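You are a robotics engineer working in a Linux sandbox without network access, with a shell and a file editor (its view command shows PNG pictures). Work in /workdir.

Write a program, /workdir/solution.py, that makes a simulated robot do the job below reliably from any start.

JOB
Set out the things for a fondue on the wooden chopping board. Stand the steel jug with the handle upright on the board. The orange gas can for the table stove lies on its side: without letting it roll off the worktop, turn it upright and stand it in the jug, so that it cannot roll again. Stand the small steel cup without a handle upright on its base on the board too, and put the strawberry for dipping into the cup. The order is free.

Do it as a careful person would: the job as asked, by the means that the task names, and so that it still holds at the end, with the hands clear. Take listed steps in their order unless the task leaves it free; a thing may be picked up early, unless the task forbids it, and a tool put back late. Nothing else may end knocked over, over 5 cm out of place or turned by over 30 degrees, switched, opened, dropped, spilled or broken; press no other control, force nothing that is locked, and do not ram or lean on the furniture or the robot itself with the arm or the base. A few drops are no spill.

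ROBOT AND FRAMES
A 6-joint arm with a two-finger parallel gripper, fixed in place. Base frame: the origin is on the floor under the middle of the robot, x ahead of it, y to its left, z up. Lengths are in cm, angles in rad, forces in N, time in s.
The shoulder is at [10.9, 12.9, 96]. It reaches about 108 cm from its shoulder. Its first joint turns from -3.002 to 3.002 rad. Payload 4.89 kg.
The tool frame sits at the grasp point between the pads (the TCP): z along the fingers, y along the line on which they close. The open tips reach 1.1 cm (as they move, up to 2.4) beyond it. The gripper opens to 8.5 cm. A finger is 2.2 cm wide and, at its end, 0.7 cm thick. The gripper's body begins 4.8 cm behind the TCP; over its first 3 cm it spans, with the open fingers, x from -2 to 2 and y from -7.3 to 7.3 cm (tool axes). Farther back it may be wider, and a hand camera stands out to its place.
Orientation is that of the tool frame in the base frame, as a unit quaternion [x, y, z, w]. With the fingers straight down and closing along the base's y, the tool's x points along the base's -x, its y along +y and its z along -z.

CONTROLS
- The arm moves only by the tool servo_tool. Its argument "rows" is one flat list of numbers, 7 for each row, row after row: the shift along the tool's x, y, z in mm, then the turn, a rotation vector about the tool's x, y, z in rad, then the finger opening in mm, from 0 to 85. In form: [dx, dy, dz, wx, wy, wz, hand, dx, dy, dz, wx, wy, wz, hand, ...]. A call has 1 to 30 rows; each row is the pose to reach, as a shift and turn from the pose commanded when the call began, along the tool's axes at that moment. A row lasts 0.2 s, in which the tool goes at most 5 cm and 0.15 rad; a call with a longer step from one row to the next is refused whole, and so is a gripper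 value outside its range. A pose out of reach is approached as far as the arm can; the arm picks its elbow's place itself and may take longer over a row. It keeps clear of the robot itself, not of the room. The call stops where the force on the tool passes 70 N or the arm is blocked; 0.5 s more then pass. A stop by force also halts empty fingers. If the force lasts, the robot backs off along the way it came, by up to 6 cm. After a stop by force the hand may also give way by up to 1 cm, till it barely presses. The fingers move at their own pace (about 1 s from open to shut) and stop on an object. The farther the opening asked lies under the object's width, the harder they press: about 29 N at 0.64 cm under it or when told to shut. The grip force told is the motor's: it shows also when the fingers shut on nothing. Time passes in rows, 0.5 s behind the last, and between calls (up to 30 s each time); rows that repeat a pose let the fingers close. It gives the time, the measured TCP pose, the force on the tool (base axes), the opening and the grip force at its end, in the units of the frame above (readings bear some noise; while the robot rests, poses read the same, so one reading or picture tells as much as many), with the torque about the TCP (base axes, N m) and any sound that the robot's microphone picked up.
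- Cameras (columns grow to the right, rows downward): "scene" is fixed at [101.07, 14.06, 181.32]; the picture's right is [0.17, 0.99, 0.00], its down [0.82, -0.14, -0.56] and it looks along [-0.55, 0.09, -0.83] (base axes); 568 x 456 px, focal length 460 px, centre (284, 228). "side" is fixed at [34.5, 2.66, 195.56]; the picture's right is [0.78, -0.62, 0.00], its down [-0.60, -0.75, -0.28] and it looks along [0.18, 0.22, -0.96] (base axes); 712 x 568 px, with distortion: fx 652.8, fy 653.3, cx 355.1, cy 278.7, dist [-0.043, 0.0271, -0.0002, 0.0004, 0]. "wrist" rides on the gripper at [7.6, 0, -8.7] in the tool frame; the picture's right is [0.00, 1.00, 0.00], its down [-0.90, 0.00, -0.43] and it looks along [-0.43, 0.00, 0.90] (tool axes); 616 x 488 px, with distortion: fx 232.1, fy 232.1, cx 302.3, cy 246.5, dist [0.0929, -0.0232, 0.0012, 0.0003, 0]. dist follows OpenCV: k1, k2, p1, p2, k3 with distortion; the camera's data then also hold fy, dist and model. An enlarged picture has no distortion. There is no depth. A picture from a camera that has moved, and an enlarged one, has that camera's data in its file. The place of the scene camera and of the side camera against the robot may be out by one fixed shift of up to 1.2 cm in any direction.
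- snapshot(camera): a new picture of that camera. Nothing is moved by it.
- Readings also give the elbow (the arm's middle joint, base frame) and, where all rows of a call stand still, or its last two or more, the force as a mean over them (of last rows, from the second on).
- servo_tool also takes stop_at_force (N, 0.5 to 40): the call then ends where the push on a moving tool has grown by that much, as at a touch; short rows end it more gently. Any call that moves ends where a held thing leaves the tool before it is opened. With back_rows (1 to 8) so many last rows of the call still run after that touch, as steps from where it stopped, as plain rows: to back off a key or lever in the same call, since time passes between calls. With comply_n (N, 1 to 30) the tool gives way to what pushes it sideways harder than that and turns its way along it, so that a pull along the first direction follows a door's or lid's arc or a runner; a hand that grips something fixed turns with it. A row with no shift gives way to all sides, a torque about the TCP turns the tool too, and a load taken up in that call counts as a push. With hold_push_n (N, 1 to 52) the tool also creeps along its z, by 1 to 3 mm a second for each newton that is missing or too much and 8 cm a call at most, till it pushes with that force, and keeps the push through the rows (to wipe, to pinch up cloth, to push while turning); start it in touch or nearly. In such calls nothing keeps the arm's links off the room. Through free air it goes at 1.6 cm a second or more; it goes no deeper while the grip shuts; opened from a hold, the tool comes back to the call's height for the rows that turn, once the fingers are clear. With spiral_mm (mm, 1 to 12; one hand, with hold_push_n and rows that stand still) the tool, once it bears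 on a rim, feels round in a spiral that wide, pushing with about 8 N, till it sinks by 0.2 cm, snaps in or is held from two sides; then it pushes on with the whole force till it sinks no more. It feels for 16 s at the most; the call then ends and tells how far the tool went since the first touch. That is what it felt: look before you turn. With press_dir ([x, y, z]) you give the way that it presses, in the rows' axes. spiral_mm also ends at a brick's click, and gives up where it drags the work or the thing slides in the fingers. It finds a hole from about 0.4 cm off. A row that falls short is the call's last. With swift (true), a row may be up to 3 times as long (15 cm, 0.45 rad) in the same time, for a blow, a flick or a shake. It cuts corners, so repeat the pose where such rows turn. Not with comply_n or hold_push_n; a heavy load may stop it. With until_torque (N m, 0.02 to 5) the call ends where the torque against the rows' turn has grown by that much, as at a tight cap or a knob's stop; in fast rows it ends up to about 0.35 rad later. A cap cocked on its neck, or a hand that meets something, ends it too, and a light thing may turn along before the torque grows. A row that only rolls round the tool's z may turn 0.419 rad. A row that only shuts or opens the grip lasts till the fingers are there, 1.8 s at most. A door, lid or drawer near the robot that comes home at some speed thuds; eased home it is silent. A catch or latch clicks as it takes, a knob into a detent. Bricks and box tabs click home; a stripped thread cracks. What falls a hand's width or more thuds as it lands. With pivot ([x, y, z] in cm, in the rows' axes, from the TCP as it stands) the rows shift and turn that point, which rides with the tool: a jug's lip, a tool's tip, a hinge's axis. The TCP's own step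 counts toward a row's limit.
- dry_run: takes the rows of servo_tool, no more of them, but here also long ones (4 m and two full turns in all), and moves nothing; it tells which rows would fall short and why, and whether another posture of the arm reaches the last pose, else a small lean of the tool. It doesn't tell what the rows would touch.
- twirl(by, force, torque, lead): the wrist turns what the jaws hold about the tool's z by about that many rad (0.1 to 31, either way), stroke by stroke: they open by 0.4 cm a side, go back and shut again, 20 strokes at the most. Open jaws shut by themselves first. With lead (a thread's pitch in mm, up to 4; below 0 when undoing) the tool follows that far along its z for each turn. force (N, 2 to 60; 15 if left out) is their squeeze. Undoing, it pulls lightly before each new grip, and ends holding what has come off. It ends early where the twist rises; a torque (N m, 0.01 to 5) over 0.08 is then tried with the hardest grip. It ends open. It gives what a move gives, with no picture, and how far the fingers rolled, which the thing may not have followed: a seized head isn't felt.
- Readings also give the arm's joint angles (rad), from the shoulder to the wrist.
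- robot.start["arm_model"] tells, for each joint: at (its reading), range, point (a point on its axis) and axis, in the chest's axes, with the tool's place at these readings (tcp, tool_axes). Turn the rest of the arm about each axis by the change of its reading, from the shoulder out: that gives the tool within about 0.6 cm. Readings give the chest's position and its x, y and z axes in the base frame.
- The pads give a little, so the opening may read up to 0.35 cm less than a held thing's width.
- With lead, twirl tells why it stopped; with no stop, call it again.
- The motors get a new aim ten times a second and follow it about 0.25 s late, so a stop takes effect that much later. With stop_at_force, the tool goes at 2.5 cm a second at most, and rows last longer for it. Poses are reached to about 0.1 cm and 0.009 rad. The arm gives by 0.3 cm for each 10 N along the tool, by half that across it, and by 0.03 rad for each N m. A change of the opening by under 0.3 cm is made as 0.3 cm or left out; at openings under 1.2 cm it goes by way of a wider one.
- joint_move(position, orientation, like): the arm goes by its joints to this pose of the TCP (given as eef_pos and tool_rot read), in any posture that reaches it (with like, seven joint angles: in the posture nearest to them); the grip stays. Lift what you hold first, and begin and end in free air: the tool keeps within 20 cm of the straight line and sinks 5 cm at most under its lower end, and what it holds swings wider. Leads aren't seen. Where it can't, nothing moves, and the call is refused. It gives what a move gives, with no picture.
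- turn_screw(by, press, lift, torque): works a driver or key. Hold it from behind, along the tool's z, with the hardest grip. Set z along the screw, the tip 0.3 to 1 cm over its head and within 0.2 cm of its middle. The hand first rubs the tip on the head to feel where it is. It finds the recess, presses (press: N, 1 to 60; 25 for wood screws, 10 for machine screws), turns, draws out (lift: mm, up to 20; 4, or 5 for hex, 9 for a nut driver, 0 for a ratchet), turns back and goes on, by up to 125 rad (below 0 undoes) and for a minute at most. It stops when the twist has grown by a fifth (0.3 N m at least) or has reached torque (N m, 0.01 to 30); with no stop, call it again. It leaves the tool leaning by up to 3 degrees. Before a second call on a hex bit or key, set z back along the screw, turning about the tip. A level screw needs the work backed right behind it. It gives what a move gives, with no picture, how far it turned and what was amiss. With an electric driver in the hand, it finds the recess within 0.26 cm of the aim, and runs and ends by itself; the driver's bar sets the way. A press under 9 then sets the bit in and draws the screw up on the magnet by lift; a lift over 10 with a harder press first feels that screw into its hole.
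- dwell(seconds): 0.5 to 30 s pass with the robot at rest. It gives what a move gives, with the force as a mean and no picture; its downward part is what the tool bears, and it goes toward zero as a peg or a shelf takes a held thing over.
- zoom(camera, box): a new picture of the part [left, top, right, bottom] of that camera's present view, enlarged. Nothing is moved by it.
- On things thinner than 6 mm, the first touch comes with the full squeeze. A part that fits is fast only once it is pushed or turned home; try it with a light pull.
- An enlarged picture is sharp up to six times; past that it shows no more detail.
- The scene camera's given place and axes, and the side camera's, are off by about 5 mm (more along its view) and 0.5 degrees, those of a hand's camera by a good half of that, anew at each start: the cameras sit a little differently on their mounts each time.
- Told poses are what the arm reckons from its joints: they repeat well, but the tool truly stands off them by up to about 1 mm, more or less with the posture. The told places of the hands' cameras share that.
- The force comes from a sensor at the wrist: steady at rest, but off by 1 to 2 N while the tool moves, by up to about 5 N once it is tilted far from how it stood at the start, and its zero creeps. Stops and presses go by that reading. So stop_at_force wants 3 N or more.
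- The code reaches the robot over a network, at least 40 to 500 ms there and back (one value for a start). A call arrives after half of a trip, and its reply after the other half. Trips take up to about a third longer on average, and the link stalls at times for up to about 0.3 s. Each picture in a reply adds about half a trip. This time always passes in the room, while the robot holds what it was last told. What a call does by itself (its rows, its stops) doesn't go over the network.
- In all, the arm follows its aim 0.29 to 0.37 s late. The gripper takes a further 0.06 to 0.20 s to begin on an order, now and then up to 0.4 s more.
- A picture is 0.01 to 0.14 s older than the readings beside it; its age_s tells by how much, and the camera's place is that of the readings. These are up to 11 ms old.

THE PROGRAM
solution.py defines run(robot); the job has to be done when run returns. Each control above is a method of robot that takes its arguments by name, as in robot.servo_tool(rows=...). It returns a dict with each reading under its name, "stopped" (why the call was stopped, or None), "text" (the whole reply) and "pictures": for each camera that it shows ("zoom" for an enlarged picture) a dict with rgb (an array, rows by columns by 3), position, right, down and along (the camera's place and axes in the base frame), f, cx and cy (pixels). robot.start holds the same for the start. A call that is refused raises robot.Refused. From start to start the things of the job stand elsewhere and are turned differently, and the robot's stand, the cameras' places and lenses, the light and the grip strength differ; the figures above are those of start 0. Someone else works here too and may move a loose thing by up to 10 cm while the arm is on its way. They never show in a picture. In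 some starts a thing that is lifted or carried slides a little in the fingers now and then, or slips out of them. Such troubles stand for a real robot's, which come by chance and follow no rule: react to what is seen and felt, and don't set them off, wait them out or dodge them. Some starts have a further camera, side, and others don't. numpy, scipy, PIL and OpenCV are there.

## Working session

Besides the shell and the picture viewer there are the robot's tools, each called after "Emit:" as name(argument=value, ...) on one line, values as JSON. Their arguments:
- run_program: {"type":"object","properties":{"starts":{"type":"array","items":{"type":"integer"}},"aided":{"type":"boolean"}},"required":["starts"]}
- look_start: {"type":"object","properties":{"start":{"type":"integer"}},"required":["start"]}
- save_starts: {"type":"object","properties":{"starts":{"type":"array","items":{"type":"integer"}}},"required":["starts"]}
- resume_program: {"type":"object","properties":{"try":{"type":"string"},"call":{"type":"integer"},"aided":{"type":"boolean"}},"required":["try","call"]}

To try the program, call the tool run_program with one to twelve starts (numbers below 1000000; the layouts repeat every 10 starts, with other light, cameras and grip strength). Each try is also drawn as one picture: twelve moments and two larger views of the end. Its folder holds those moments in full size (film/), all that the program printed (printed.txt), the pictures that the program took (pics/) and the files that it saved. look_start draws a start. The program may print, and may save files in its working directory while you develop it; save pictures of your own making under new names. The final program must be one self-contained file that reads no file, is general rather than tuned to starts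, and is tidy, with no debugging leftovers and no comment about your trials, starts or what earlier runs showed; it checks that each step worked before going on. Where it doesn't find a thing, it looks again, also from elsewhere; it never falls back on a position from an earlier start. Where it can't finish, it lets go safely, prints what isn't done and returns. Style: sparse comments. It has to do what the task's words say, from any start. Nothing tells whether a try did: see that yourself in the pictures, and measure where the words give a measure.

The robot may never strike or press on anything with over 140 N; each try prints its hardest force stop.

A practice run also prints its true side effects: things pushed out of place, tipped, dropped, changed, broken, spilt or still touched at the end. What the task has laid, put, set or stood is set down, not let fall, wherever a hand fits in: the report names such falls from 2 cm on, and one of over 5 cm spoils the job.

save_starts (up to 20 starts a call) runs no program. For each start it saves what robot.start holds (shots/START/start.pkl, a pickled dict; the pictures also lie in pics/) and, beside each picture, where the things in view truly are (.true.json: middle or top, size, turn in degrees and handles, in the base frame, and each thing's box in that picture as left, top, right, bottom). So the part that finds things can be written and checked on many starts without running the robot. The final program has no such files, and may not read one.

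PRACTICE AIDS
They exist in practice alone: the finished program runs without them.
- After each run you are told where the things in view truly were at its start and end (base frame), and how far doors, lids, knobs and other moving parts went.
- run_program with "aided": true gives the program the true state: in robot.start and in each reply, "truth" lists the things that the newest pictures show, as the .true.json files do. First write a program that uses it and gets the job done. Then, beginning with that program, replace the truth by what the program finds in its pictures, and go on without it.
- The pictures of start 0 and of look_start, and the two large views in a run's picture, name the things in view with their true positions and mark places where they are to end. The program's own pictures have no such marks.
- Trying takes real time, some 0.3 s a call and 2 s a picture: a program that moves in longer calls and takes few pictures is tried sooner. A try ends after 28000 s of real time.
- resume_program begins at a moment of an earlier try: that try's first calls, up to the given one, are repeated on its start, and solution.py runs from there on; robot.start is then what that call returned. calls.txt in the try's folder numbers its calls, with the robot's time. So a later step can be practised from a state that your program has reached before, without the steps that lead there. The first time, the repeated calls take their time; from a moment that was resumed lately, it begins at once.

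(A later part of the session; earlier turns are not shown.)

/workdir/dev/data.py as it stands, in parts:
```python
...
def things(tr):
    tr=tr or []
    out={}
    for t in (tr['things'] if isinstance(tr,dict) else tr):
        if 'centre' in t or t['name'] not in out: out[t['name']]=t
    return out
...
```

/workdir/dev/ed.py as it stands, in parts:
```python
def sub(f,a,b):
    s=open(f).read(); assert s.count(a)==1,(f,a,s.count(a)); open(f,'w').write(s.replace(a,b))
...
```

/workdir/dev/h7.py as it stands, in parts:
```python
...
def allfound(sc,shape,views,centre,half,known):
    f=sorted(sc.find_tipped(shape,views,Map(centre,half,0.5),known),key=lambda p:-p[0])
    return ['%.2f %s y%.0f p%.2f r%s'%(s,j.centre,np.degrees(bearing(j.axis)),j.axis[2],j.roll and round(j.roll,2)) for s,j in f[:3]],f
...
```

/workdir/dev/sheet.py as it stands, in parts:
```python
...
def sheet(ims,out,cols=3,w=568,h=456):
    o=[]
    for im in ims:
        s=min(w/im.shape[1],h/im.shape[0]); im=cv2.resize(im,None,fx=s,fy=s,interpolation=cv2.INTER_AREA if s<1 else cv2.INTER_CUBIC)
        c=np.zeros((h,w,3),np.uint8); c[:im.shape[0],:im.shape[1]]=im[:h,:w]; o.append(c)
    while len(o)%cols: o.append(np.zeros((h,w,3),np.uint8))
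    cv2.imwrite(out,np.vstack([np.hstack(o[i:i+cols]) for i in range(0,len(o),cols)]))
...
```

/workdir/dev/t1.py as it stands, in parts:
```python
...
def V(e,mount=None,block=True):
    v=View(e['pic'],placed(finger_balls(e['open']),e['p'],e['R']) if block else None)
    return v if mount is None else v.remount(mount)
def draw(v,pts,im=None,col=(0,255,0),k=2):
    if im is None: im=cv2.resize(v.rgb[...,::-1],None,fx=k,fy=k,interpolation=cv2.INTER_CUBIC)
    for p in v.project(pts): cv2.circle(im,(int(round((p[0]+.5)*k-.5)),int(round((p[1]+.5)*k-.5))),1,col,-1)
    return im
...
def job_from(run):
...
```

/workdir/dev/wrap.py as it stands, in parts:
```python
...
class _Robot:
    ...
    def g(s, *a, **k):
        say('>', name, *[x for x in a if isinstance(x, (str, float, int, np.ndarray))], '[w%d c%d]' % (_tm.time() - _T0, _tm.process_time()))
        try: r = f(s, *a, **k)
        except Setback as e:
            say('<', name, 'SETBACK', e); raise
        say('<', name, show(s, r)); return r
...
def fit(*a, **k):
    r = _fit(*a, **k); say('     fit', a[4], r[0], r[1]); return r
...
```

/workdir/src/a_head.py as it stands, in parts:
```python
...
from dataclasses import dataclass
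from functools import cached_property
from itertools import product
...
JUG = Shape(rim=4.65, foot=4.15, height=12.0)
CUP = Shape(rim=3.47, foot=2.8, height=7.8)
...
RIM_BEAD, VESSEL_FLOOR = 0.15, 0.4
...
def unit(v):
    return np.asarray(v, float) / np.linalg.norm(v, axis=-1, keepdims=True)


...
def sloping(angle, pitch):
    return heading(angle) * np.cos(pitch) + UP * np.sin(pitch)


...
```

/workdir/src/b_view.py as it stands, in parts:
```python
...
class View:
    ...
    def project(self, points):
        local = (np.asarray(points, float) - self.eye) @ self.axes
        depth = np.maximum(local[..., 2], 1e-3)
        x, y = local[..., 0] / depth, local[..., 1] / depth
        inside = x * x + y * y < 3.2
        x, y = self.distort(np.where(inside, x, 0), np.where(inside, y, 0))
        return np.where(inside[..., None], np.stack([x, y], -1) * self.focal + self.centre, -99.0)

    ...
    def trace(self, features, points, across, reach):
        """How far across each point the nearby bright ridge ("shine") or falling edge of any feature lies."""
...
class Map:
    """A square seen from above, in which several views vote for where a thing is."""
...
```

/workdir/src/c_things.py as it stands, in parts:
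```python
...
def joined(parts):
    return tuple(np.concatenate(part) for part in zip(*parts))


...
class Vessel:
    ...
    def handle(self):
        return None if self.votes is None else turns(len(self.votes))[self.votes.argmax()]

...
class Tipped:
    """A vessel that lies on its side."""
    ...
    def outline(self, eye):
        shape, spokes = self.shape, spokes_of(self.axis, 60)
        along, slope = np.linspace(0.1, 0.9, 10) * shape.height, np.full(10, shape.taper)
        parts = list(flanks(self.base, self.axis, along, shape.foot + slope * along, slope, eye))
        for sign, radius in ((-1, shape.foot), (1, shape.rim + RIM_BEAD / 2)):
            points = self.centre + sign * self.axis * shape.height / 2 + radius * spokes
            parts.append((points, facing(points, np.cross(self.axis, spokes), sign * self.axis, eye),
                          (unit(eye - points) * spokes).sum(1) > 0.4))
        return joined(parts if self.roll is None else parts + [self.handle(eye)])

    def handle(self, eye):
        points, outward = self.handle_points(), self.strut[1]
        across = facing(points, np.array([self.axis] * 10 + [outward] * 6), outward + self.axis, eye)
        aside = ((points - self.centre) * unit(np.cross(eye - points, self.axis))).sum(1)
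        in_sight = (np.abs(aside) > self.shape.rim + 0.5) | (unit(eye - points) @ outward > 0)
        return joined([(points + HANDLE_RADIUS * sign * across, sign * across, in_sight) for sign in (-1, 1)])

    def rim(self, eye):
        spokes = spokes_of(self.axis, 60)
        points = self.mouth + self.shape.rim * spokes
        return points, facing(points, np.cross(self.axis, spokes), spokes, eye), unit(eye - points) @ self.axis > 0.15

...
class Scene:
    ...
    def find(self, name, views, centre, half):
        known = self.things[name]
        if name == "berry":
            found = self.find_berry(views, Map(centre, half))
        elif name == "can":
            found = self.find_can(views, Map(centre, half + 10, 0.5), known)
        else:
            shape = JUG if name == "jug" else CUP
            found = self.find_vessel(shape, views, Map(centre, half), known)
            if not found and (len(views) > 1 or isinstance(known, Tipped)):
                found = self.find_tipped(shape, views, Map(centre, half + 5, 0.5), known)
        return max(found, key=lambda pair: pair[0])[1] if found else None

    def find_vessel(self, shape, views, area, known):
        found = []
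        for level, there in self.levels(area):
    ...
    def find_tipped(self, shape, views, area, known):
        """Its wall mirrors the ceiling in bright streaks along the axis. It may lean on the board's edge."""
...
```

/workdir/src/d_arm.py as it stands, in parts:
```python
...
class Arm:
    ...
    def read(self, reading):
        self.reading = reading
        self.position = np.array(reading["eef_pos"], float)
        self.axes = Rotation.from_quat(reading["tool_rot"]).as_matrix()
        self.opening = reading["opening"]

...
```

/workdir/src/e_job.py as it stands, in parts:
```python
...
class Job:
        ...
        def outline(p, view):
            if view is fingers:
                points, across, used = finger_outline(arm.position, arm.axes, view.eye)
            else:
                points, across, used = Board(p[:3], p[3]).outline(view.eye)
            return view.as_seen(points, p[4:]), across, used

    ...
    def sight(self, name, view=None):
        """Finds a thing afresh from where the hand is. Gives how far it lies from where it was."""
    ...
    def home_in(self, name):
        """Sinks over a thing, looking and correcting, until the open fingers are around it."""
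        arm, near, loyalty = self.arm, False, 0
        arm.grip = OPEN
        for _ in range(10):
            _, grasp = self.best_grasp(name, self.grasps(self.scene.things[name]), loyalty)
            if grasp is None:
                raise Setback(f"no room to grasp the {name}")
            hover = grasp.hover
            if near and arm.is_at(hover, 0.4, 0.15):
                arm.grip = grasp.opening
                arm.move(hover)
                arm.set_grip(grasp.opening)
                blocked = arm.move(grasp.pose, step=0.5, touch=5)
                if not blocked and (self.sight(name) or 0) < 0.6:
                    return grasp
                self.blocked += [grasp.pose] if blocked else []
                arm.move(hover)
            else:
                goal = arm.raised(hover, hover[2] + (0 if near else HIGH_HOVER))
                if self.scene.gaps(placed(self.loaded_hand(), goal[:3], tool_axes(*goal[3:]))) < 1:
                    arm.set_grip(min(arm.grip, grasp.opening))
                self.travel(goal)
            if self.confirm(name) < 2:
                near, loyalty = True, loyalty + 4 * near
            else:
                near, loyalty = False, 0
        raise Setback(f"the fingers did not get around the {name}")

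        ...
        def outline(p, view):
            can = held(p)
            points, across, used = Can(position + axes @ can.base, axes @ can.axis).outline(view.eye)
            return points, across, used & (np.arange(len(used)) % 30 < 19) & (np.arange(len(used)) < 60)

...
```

```bash
cd /workdir; grep -n "home_in cup" -A28 runs/025_start34/log.txt | grep -v "fit " | grep "pic\|sight" | cut -c1-200; cat dev/data.py | head -60; cat dev/sheet.py
```

```text
469-> sight cup [w366 c21]
470-  #126 snapshot pic 42
472-< sight (0.05270179778725885, V([66.39  8.59 90.56] hNone))
476-> sight cup [w370 c21]
477-  #128 snapshot pic 43
479-< sight (0.08807130918520378, V([66.46  8.56 90.61] hNone))
483-> sight cup [w377 c21]
484-  #132 snapshot pic 44
486-< sight (0.06236508677911396, V([66.51  8.52 90.61] hNone))
584-> sight cup [w475 c31]
585-  #153 snapshot pic 51
603-< sight (0.8224185785643627, Tipped(shape=Shape(rim=3.47, foot=2.8, height=7.8), centre=array([67.45, -0.4 , 93.79]), axis=array([ 0.37, -0.92,  0.1 ]), roll=None))
607-> sight cup [w480 c32]
1196-> sight cup [w1078 c65]
1197-  #305 snapshot pic 108
1212-< sight (0.8683642608575839, Tipped(shape=Shape(rim=3.47, foot=2.8, height=7.8), centre=array([67.43, -0.44, 93.79]), axis=array([ 0.37, -0.92,  0.1 ]), roll=None))
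1216-> sight cup [w1085 c66]
1217-  #307 snapshot pic 109
import pickle,glob,numpy as np
def things(tr):
    tr=tr or []
    out={}
    for t in (tr['things'] if isinstance(tr,dict) else tr):
        if 'centre' in t or t['name'] not in out: out[t['name']]=t
    return out
def load(s,run='007'):
    L=pickle.load(open(f'/workdir/runs/{run}_start{s}/log.pkl','rb')); T={}
    for e in L:
        for n,t in things(e['truth']).items():
            if n not in T or ('centre' in t and 'centre' not in T[n]): T[n]=t
    return L,T
def pos(t):
    c=np.array(t.get('centre',t.get('top')),float)
    if t['name']=='steel jug':
        y=np.radians(t['yaw']); c-=2.05*np.array([np.cos(y),np.sin(y),0])
    return c
def load2(d):
    import cv2
    L=pickle.load(open(glob.glob(f'/workdir/runs/{d}')[0]+'/log.pkl','rb')); T={}
    for e in L:
        e['pic']['rgb']=cv2.imdecode(e['pic']['rgb'],1)
        for n,t in things(e['truth']).items():
            if n not in T or ('centre' in t and 'centre' not in T[n]): T[n]=t
    return L,T
import sys,pickle,cv2,numpy as np
def sheet(ims,out,cols=3,w=568,h=456):
    o=[]
    for im in ims:
        s=min(w/im.shape[1],h/im.shape[0]); im=cv2.resize(im,None,fx=s,fy=s,interpolation=cv2.INTER_AREA if s<1 else cv2.INTER_CUBIC)
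        c=np.zeros((h,w,3),np.uint8); c[:im.shape[0],:im.shape[1]]=im[:h,:w]; o.append(c)
    while len(o)%cols: o.append(np.zeros((h,w,3),np.uint8))
    cv2.imwrite(out,np.vstack([np.hstack(o[i:i+cols]) for i in range(0,len(o),cols)]))
def pic(f):
    return list(pickle.load(open(f,'rb'))['pictures'].values())[0]
if __name__=='__main__':
    out,cols,w,h=sys.argv[1],int(sys.argv[2]),int(sys.argv[3]),int(sys.argv[4])
    sheet([pic(f)['rgb'][...,::-1].copy() if f.endswith('pkl') else cv2.imread(f) for f in sys.argv[5:]],out,cols,w,h)
```

```bash
cd /workdir; cat > dev/h9.py <<'E'
exec(open('dev/t1.py').read())
job,L,T=job_from('025_start34')
ims=[]
for i in (48,51,52,53,108,109,110,111):
    e=L[i]; v=V(e,e['mount']); t=things(e['truth']).get('steel cup')
    print(i,e['p'],t)
    a=Tipped(CUP,np.array([67.04,0.33,93.74]),unit([0.34,-0.93,0.1])); b=Tipped(CUP,np.array([68.0,-1.9,93.77]),unit([0.39,-0.91,0.11]))
    im=None
    for th,col in ((a,(0,255,0)),(b,(255,0,255))):
        p,_,u=th.outline(v.eye); im=draw(v,p[u],im,col); p,_,u=th.rim(v.eye); 
        if u.any(): im=draw(v,p[u],im,col)
    c=(v.project(a.centre)*2).astype(int); x0=np.clip(c[0]-250,0,im.shape[1]-500); y0=np.clip(c[1]-250,0,im.shape[0]-500)
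    ims.append(im[y0:y0+500,x0:x0+500])
sheet(ims,'v/a.png',4,450,450)
E
python3 dev/h9.py
```

```text
48 [ 71.95   0.02 135.07] {'name': 'steel cup', 'centre': [67.1, 0.4, 93.6], 'size': [7.2, 7.2, 7.8], 'yaw': -157.0, 'tilt': 86, 'foot_top_z': [88.6, 98.5]}
51 [ 69.25  -5.67 105.46] {'name': 'steel cup', 'centre': [67.1, 0.4, 93.6], 'size': [7.2, 7.2, 7.8], 'yaw': -157.0, 'tilt': 86, 'foot_top_z': [88.6, 98.5]}
52 [69.89 -6.3  99.03] {'name': 'steel cup', 'centre': [67.1, 0.4, 93.6], 'size': [7.2, 7.2, 7.8], 'yaw': -157.0, 'tilt': 86, 'foot_top_z': [88.6, 98.5]}
53 [ 63.27  -0.51 107.37] {'name': 'steel cup', 'centre': [67.1, 0.4, 93.6], 'size': [7.2, 7.2, 7.8], 'yaw': -157.0, 'tilt': 86, 'foot_top_z': [88.6, 98.5]}
108 [ 69.22  -5.62 105.48] {'name': 'steel cup', 'centre': [67.1, 0.4, 93.6], 'size': [7.2, 7.2, 7.8], 'yaw': -157.0, 'tilt': 86, 'foot_top_z': [88.6, 98.5]}
109 [69.84 -6.43 99.03] {'name': 'steel cup', 'centre': [67.1, 0.4, 93.6], 'size': [7.2, 7.2, 7.8], 'yaw': -157.0, 'tilt': 86, 'foot_top_z': [88.6, 98.5]}
110 [70.57 -7.77 99.  ] {'name': 'steel cup', 'centre': [67.1, 0.4, 93.6], 'size': [7.2, 7.2, 7.8], 'yaw': -157.0, 'tilt': 86, 'foot_top_z': [88.6, 98.5]}
111 [68.83 -3.97 94.01] {'name': 'steel cup', 'centre': [67.1, 0.4, 93.6], 'size': [7.2, 7.2, 7.8], 'yaw': -157.0, 'tilt': 86, 'foot_top_z': [88.6, 98.5]}
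```

View /workdir/v/a.png

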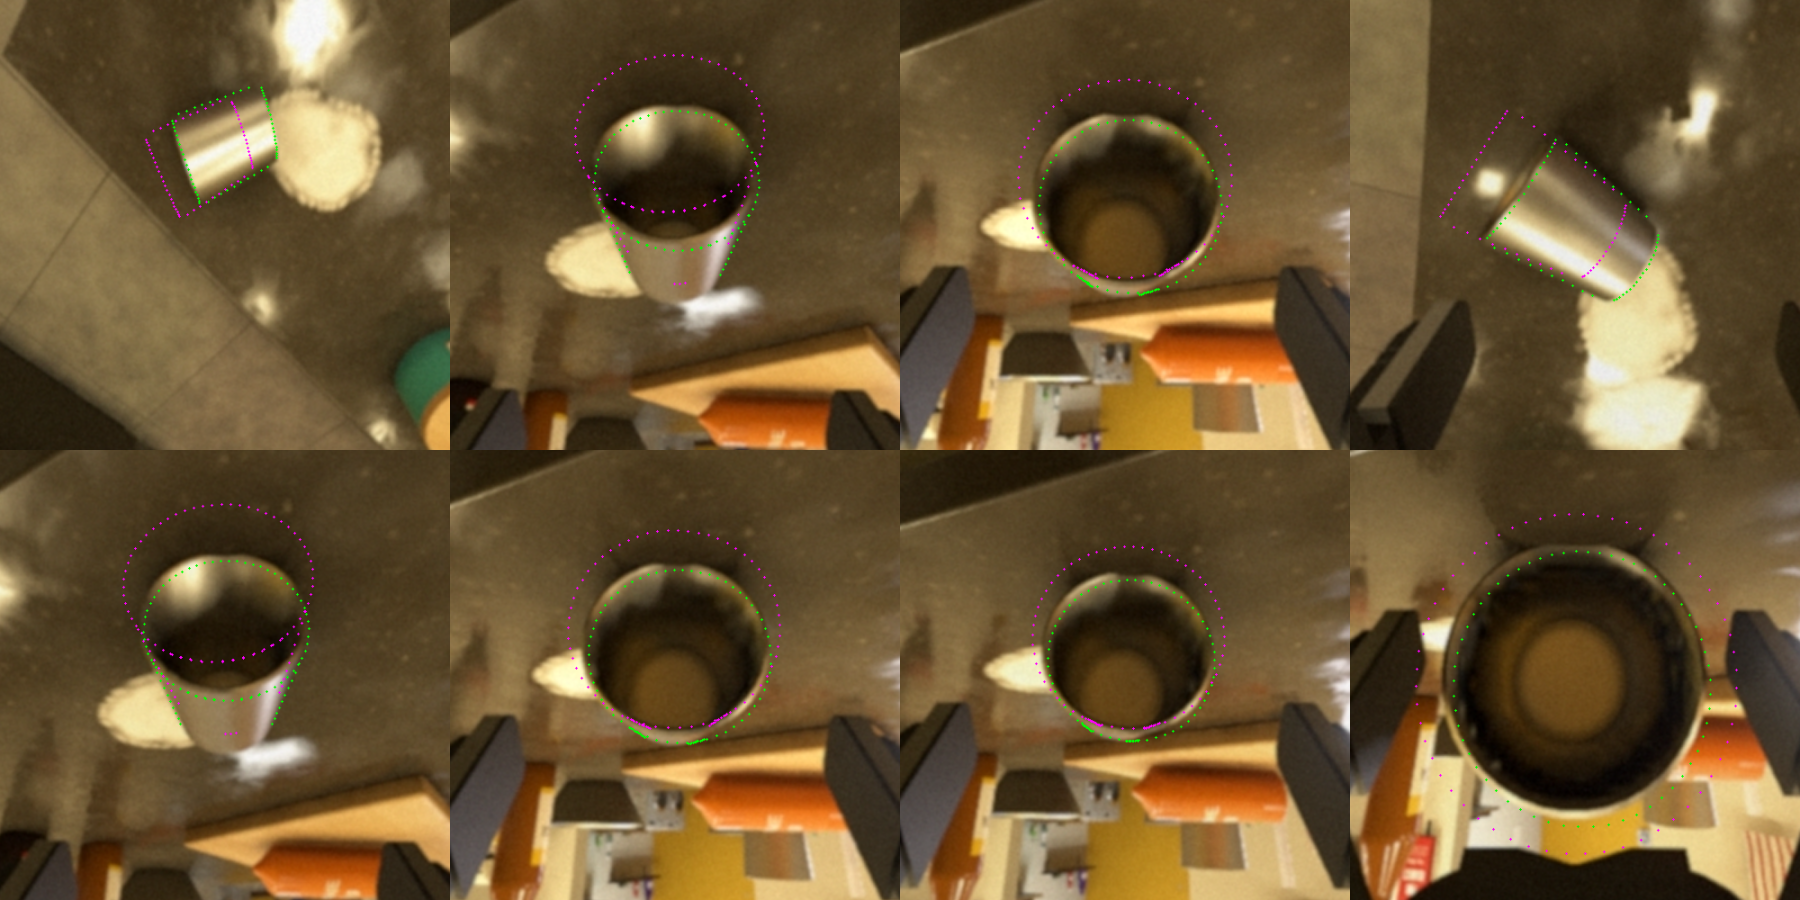

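```bash
cd /workdir; cat dev/ed.py; cat dev/h7.py; cat dev/h8.py; cat dev/mock.py | head -150
```

```text
def sub(f,a,b):
    s=open(f).read(); assert s.count(a)==1,(f,a,s.count(a)); open(f,'w').write(s.replace(a,b))
def between(f,a,z,b):
    s=open(f).read(); assert s.count(a)==1,(a,s.count(a)); i=s.index(a); j=s.index(z,i) if z else len(s); open(f,'w').write(s[:i]+b+s[j:])
a,b,c,d,e=['/workdir/src/'+n for n in ('a_head.py','b_view.py','c_things.py','d_arm.py','e_job.py')]
exec(open('dev/t1.py').read())
def true_tipped(L,name):
    out=None
    for e in L:
        tr=things(e['truth']); t=tr.get(name)
        if t and 'centre' in t and t.get('tilt',0)>30: out=t,tr.get('jug')
    return out
def allfound(sc,shape,views,centre,half,known):
    f=sorted(sc.find_tipped(shape,views,Map(centre,half,0.5),known),key=lambda p:-p[0])
    return ['%.2f %s y%.0f p%.2f r%s'%(s,j.centre,np.degrees(bearing(j.axis)),j.axis[2],j.roll and round(j.roll,2)) for s,j in f[:3]],f
if __name__=='__main__':
  for run,name,sv,close in (('022_start34','jug',range(1,7),range(8,12)),('021_start34','jug',range(11,17),()),('021_start45','cup',None,())):
    job,L,T=job_from(run); sc=job.scene; shape=JUG if name=='jug' else CUP
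    print(run,true_tipped(L,'steel '+name))
    sv=sv or range(len(L)-6,len(L)); views=[V(L[i],job.arm.mount) for i in sv]
    middle=np.mean([v.eye for v in views],0); middle+=12*heading(job.arm.azimuth(middle))
    t=time.time(); s,f=allfound(sc,shape,views,middle,65,None); print(s,'%.1fs'%(time.time()-t))
    for i in list(sv)+list(close):
        t=time.time(); print('   ',i,allfound(sc,shape,[V(L[i],job.arm.mount)],f[0][1].centre,18,f[0][1])[0],'%.1fs'%(time.time()-t))
exec(open('dev/t1.py').read())
def show(v,j,k=1.5):
    p,_,u=j.outline(v.eye); im=draw(v,p[u],k=k)
    p,_,u=j.rim(v.eye); im=draw(v,p[u],im,(255,0,0),k=k)
    c=v.project(j.centre)*k
    return cv2.getRectSubPix(im,(560,450),(float(c[0]),float(c[1])))
if __name__=='__main__':
    L,T=load2('023_start34')
    j=Tipped(JUG,np.array([32.85,42.6,97.45]),unit([0.19,0.98,0.055]),-0.52)
    sheet([show(V(L[i],L[9]['mount']),j) for i in (11,12,13,14,17,18)],'v/a.png',3,560,450)
exec(open('dev/t1.py').read())
import pickle,copy,collections,traceback
S=pickle.load(open('dev/scenes.pkl','rb'))
class Done(Exception): pass
def transform(t,f,R):
    if isinstance(t,Can): return Can(f(t.base),R@t.axis)
    if isinstance(t,Berry): return Berry(f(t.centre),bearing(R@heading(t.angle)))
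    if isinstance(t,Vessel): return t.moved(f(t.foot),bearing(R@heading(0.)))
    ax=R@t.axis
    if ax[2]>0.9: return Vessel(t.shape,f(t.base),None if t.roll is None else np.roll(np.eye(120)[0],round(bearing(R@t.strut[1])/TAU*120)))
    return Tipped(t.shape,f(t.centre),ax,t.roll)
def episode(lay,seed,pslip=0.3,pmove=0.3,verbose=False):
    rng=np.random.default_rng(seed); d=S[lay]; log=[]
    world=Scene(Board(*d['board'])); world.clutter=d['clutter']
    world.things=dict(jug=Vessel(JUG,*d['jug']),can=Can(*d['can']),cup=Vessel(CUP,d['cup']),berry=Berry(*d['berry']))
    st=dict(held=None,calls=0,slips=0)
    def free(t):
        b=t.balls()+[0,0,0.45,0]; b=b[b[:,2]>0]
        ins=world.board.inset(t.centre)
        if ins>0 and ins<3: return False
        return world.gaps(b)>-0.05 and t.centre[0]>d['board'][0][0]-15
    def scatter(name,t,near,sig,tip):
        world.things[name]=None
        for _ in range(200):
            c=near+rng.normal(0,[sig,sig,0]); lv=world.level(c); a=rng.random()*TAU
            if name=='can':
                a=a if tip else bearing(t.axis)+rng.normal(0,0.08); n=Can(at_height(c,lv+3.2)-9.25*heading(a),heading(a))
            elif name=='berry': n=Berry(at_height(c,lv+1.4),a)
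            elif tip: n=Tipped(t.shape,at_height(c,lv+t.shape.girth),sloping(a,t.shape.taper+0.01),None if name=='cup' else rng.choice([-0.52,np.pi+0.52]))
            else: n=Vessel(t.shape,at_height(c,lv),None if name=='cup' else np.roll(np.eye(120)[0],rng.integers(120)))
            if free(n): world.things[name]=n; return
            sig*=1.02
        world.things[name]=t
    for n in world.things:
        if rng.random()<pmove: scatter(n,world.things[n],world.things[n].centre,4,False)
    class R:
        start=d['start']; Refused=ZeroDivisionError
    job=Job(R); arm=job.arm
    def servo(poses,**o):
        st['calls']+=1
        for p in poses:
            if arm.posture(p[None])[0][0]<-1.5: log.append('out of reach %s'%p.round(1)); return None
            old=arm.position,arm.axes
            arm.position,arm.axes=p[:3].copy(),tool_axes(p[3],p[4])
            if st['held']:
                t=carried(); lv=world.level(t.centre); b=t.balls()
                if o and (b[:,2]-b[:,3]).min()<lv+(0.35 if st['held'][0]=='can' and t.standing else -0.05): return 'force'
                if not o and st['slip'] and rng.random()<0.04:
                    name=st['held'][0]; st['held']=None; st['slips']+=1
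                    scatter(name,t,t.centre,4,name=='jug' or (name=='cup' and rng.random()<0.5) or (name=='can' and t.axis[2]>0.3)); log.append('slip %s -> %s'%(name,world.things[name].centre.round(0))); return 'held thing'
        arm.opening=arm.grip
    def carried():
        name,t,p,A=st['held']; Rm=arm.axes@A.T
        return transform(t,lambda x: arm.position+Rm@(x-p),Rm)
    def set_grip(o,rows=2):
        st['calls']+=1
        if st['held'] and o>arm.grip+0.1: world.things[st['held'][0]]=carried(); st['held']=None
        arm.grip=arm.opening=o
        if o==0: arm.opening=arm.grip=6.4 if job._name=='can' else 7.0 if job._g.opening>8 else 0.6
    arm.servo,arm.set_grip=servo,set_grip
    arm.look=lambda held=None: type('V',(),dict(eye=arm.position+10*UP))
    def find(name,views,centre,half):
        t=copy.copy(world.things[name])
        if t is None or (half<20 and apart(t.centre,centre)>half): return None
        n=rng.normal(0,[0.04,0.04,0]); return transform(t,lambda x:x+n,np.eye(3))
    def set_up():
        job.scene=Scene(world.board); job.scene.find=find; job.scene.find_clutter=lambda *a:None; job.scene.clutter=world.clutter
        job.survey(); job.calibrated=True
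    job.set_up=set_up; job.note=lambda name,t,v: job.scene.things.__setitem__(name,t)
    job.holds=lambda: st['held'] is not None
    hi=job.home_in
    def home_in(name): job._name=name; job._g=hi(name); log.append('%s%s'%(name,'' if job._g.final else '(move)')); return job._g
    job.home_in=home_in
    tk=job.take
    def take(name,g):
        st['held']=(name,world.things[name],arm.position.copy(),arm.axes.copy()); world.things[name]=None; st['slip']=rng.random()<pslip and st['slips']<3; tk(name,g)
    job.take=take
    job.gauge_berry=lambda: (-1.4,1.4)
    def pinch(w): arm.grip=arm.opening=2.8
    job.pinch=pinch
    def look_past(held): job.load.balls=held.balls(); return arm.look(),held
    job.look_past=look_past
    import builtins; pr=builtins.print
    def catch(m):
        tb=[f.name for f in traceback.extract_tb(sys.exc_info()[2]) if f.name not in('carry_out','<lambda>','cheapest','route','check_hold')]
        if 'not in the fingers' not in m: log.append(m[9:-1]+'@'+'/'.join(tb))
    globals()['print']=catch
    try: job.carry_out()
    except Setback as e: log.append('STOP %s'%e)
    finally: del globals()['print']
    job.scene.things=world.things
    return not job.left_to_do(),st['calls'],log,job
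if __name__=='__main__':
    from multiprocessing import Pool
    n0,n1,ps=int(sys.argv[1]),int(sys.argv[2]),float(sys.argv[3])
    def one(k):
        t=time.time(); ok,calls,log,_=episode(k%10,k,ps); return k,ok,calls,log,time.time()-t
    good=0
    for k,ok,calls,log,t in Pool(2).imap(one,range(n0,n1)):
        good+=ok
        if not ok or any('@' in l or 'reach' in l for l in log):
            c=collections.Counter(log); print(k,ok,calls,'%.0fs'%t,'; '.join(l+('' if n==1 else ' x%d'%n) for l,n in c.items()),flush=True)
    print('ok',good,'of',n1-n0)
```

```bash
cd /workdir; cat > /tmp/e1.py <<'E'
exec(open('dev/ed.py').read())
sub(c,'''                          (unit(eye - points) * spokes).sum(1) > 0.4))
        return joined(parts if self.roll is None else parts + [self.handle(eye)])''','''                          (unit(eye - points) * spokes).sum(1) > 0.4))
        points, across, _ = self.rim(eye)
        parts.append((points + RIM_BEAD * across, across, unit(eye - points) @ self.axis > 0.4))
        return joined(parts if self.roll is None else parts + [self.handle(eye)])''')
sub(c,'''            shape = JUG if name == "jug" else CUP
            found = self.find_vessel(shape, views, Map(centre, half), known)
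            if not found and (len(views) > 1 or isinstance(known, Tipped)):
                found = self.find_tipped(shape, views, Map(centre, half + 5, 0.5), known)
''','''            shape = JUG if name == "jug" else CUP
            upright = partial(self.find_vessel, shape, views, Map(centre, half), known)
            tipped = partial(self.find_tipped, shape, views, Map(centre, half + 5, 0.5), known)
            if len(views) > 1:
                found = upright() or tipped()
            else:
                found = tipped() if isinstance(known, Tipped) else upright()
''')
sub(a,'from functools import cached_property','from functools import cached_property, partial')
sub(e,'(self.sight(name) or 0) < 0.6:','(self.sight(name) or 0) < (1.5 if name == "can" else 0.6):')
E
python3 /tmp/e1.py; cat > dev/h10.py <<'E'
exec(open('dev/h7.py').read().replace("if __name__=='__main__':","if 0:"))
job,L,T=job_from('025_start34'); sc=job.scene
known=Tipped(CUP,np.array([67.04,0.33,93.74]),unit([0.34,-0.93,0.1]))
for i in (45,46,47,48,49,51,52,53,108,109,110,111):
    e=L[i]; v=V(e,e['mount'])
    print(i,allfound(sc,CUP,[v],known.centre,18,known)[0])
E
export OMP_NUM_THREADS=1 OPENBLAS_NUM_THREADS=1; python3 dev/h10.py & python3 dev/h7.py > /tmp/h7.txt; wait; cat /tmp/h7.txt
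```

```text
45 ['0.89 [66.95  0.35 93.78] y-71 p0.11 rNone']
46 ['0.93 [67.01  0.44 93.78] y-70 p0.11 rNone', '0.90 [67.    0.46 93.78] y-69 p0.10 rNone', '0.62 [67.19  0.09 93.78] y124 p0.10 rNone']
47 ['0.69 [65.49 -0.07 93.78] y-86 p0.10 rNone', '0.67 [66.76  7.95 93.78] y89 p0.10 rNone']
48 ['0.77 [66.73  0.1  93.78] y-68 p0.10 rNone', '0.66 [66.57  0.42 93.78] y110 p0.10 rNone', '0.66 [66.14 -0.15 93.78] y-70 p0.10 rNone']
49 ['0.95 [66.96  0.34 93.78] y-70 p0.10 rNone', '0.95 [66.93  0.33 93.78] y-71 p0.10 rNone', '0.62 [67.18 -0.07 93.78] y120 p0.11 rNone']
51 []
52 ['0.87 [67.23  0.18 93.76] y-68 p0.10 rNone']
53 ['0.83 [67.08  0.16 93.78] y-70 p0.10 rNone', '0.83 [67.09  0.16 93.78] y-70 p0.10 rNone']
108 []
109 ['0.84 [67.22  0.15 93.76] y-69 p0.10 rNone']
110 ['0.77 [67.32  0.13 93.74] y-70 p0.10 rNone']
111 ['0.67 [67.09  1.49 93.65] y-76 p0.10 rNone', '0.67 [69.2  -4.37 93.78] y117 p0.11 rNone']
022_start34 ({'name': 'steel jug', 'centre': [68.8, 31.8, 94.0], 'size': [13.7, 9.6, 12.0], 'yaw': 174.0, 'tilt': 87, 'foot_top_z': [86.1, 101.8]}, {'name': 'jug', 'top': [70.2, 26.1, 94.6], 'size': [5.7, 5.7], 'yaw': 174.0})
['1.37 [70.51 31.66 95.01] y86 p0.06 r-0.5', '0.99 [70.53 31.65 94.98] y87 p0.06 r-2.61'] 13.4s
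    1 ['1.29 [70.48 31.66 95.  ] y86 p0.05 r-0.53', '1.28 [70.49 31.65 95.  ] y86 p0.05 r-0.53', '0.94 [70.4  31.68 95.01] y87 p0.05 r-2.61'] 2.0s
    2 ['1.22 [70.43 31.62 95.01] y87 p0.06 r-0.53', '1.22 [70.42 31.64 95.01] y87 p0.06 r-0.53', '0.95 [70.39 31.6  95.01] y87 p0.06 r-2.61'] 2.2s
    3 ['1.01 [70.51 31.42 95.  ] y86 p0.06 r-0.53', '0.99 [70.52 31.42 95.  ] y86 p0.06 r-0.53', '0.82 [70.51 31.41 95.  ] y86 p0.06 r-2.61'] 2.0s
    4 ['1.00 [70.4  31.47 95.  ] y87 p0.06 r-0.52', '0.98 [70.39 31.47 95.  ] y87 p0.06 r-0.52', '0.72 [70.55 31.47 95.  ] y87 p0.06 r-2.61'] 1.7s
    5 ['1.26 [70.47 31.69 95.01] y87 p0.05 r-0.53', '1.26 [70.47 31.69 95.01] y87 p0.05 r-0.53', '0.89 [70.5  31.68 95.01] y87 p0.05 r-2.61'] 1.6s
    6 ['1.42 [70.56 31.8  95.  ] y87 p0.05 r-0.53', '1.42 [70.56 31.81 95.  ] y87 p0.05 r-0.53', '1.07 [70.57 31.8  95.  ] y87 p0.05 r-2.61'] 1.8s
    8 ['1.26 [70.75 31.71 94.99] y86 p0.06 r-0.53', '0.85 [70.63 31.77 94.99] y87 p0.06 r-2.61'] 1.4s
    9 ['1.09 [70.84 31.64 94.98] y85 p0.06 r-0.53', '0.68 [70.57 31.81 94.99] y88 p0.06 r-2.61'] 2.0s
    10 ['1.11 [70.85 31.61 95.  ] y85 p0.06 r-0.53', '0.69 [70.59 31.77 94.98] y88 p0.06 r-2.61'] 2.0s
    11 ['1.13 [70.83 31.64 95.  ] y85 p0.06 r-0.51', '0.85 [70.53 31.83 94.99] y89 p0.05 r-2.61'] 0.7s
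021_start34 ({'name': 'steel jug', 'centre': [68.8, 31.8, 94.0], 'size': [13.7, 9.6, 12.0], 'yaw': 174.0, 'tilt': 87, 'foot_top_z': [86.1, 101.8]}, {'name': 'jug', 'top': [70.2, 26.1, 94.6], 'size': [5.7, 5.7], 'yaw': 174.0})
['1.47 [70.45 31.67 95.05] y86 p0.06 r-0.51', '1.05 [70.47 31.65 95.03] y86 p0.06 r-2.61', '0.78 [70.42 31.75 95.09] y-89 p0.05 r-2.62'] 12.9s
    11 ['1.31 [70.44 31.65 95.06] y86 p0.05 r-0.53', '1.31 [70.44 31.68 95.06] y86 p0.05 r-0.53', '0.97 [70.36 31.69 95.06] y86 p0.05 r-2.61'] 2.0s
    12 ['1.25 [70.45 31.62 95.07] y86 p0.05 r-0.54', '1.19 [70.45 31.62 95.07] y86 p0.05 r-0.54', '0.93 [70.45 31.62 95.07] y86 p0.05 r-2.61'] 2.2s
    13 ['1.07 [70.34 31.4  95.06] y86 p0.06 r-0.53', '1.05 [70.34 31.4  95.06] y86 p0.06 r-0.53', '0.82 [70.34 31.39 95.06] y86 p0.06 r-2.61'] 2.4s
    14 ['1.17 [70.4  31.54 95.07] y87 p0.06 r-0.51', '1.17 [70.4  31.54 95.07] y87 p0.06 r-0.51', '0.75 [70.5  31.52 95.07] y87 p0.06 r-2.61'] 1.4s
    15 ['1.21 [70.41 31.69 95.06] y86 p0.05 r-0.53', '1.21 [70.41 31.69 95.06] y86 p0.05 r-0.53', '0.87 [70.44 31.69 95.06] y86 p0.05 r-2.61'] 1.5s
    16 ['1.06 [70.56 31.69 95.06] y87 p0.05 r-0.53'] 1.5s
021_start45 ({'name': 'steel cup', 'centre': [66.8, -3.7, 93.6], 'size': [7.2, 7.2, 7.8], 'yaw': -16.0, 'tilt': 86, 'foot_top_z': [88.6, 98.5]}, {'name': 'jug', 'top': [34.4, 43.6, 93.4], 'size': [5.7, 5.7], 'yaw': -21.0})
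['0.93 [66.89 -3.7  93.63] y-97 p0.10 rNone'] 4.7s
    26 [] 0.2s
    27 ['0.90 [66.82 -3.69 93.62] y-98 p0.11 rNone', '0.90 [66.82 -3.69 93.62] y-98 p0.11 rNone'] 0.4s
    28 ['0.89 [66.87 -3.69 93.63] y-97 p0.10 rNone', '0.89 [66.87 -3.7  93.63] y-97 p0.10 rNone'] 0.4s
    29 ['1.00 [66.92 -3.73 93.63] y-97 p0.10 rNone', '1.00 [66.93 -3.73 93.63] y-97 p0.10 rNone'] 0.4s
    30 [] 0.4s
    31 [] 0.0s
```

```bash
cd /workdir; cat > dev/h11.py <<'E'
exec(open('dev/t1.py').read())
job,L,T=job_from('025_start34'); sc=job.scene
ims=[]
def lying(p): return Tipped(CUP,p[:3],sloping(*p[3:5]),None)
for i in (51,108,52,111):
    e=L[i]; v=V(e,e['mount'])
    for reaches in ((2.0,1.2,0.7,0.4),(0.7,0.4)):
        p,s=fit(lambda p,view: lying(p).outline(view.eye),[67.04,0.33,93.78,-1.22,0.105,0],[2,2,0.08,0.2,0.01,0.03],[v],"light chill shade",reaches)
        r=fit(lambda p,view: lying(p).rim(view.eye),p,[0.2,0.2,0.1,0.03,0.01,0.01],[v],"shine",(0.4,0.3),0.04)
        print(i,reaches,p,s,r[1])
        pts,ac,u=lying(p).outline(v.eye); g,st,seen,px=v.trace("light chill shade",pts,ac,0.4)
        im=draw(v,pts[u],k=3); im=draw(v,(pts+g[:,None]*ac)[u&seen&(st>0.1)],im,(0,0,255),k=3)
        c=v.project(lying(p).mouth)*3; ims.append(cv2.getRectSubPix(im,(600,600),(float(c[0]),float(c[1]))))
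sheet(ims,'v/a.png',4,450,450)
E
python3 dev/h11.py
```

```text
51 (2.0, 1.2, 0.7, 0.4) [67.36  0.03 93.76 -1.12  0.1   0.  ] 0.4777777777777778 0.25
51 (0.7, 0.4) [67.17  0.11 93.76 -1.27  0.1   0.  ] 0.48314606741573035 0.3333333333333333
108 (2.0, 1.2, 0.7, 0.4) [67.29  0.05 93.75 -1.13  0.1   0.  ] 0.4444444444444444 0.2
108 (0.7, 0.4) [67.15  0.2  93.74 -1.21  0.1   0.  ] 0.550561797752809 0.45
52 (2.0, 1.2, 0.7, 0.4) [67.22  0.17 93.76 -1.2   0.1   0.  ] 0.6 0.7
52 (0.7, 0.4) [67.22  0.17 93.76 -1.21  0.1   0.  ] 0.6375 0.7166666666666667
111 (2.0, 1.2, 0.7, 0.4) [67.1   1.48 93.65 -1.33  0.1   0.  ] 0.55 0.35
111 (0.7, 0.4) [67.52  0.27 93.74 -1.3   0.1   0.  ] 0.5 0.6166666666666667
```

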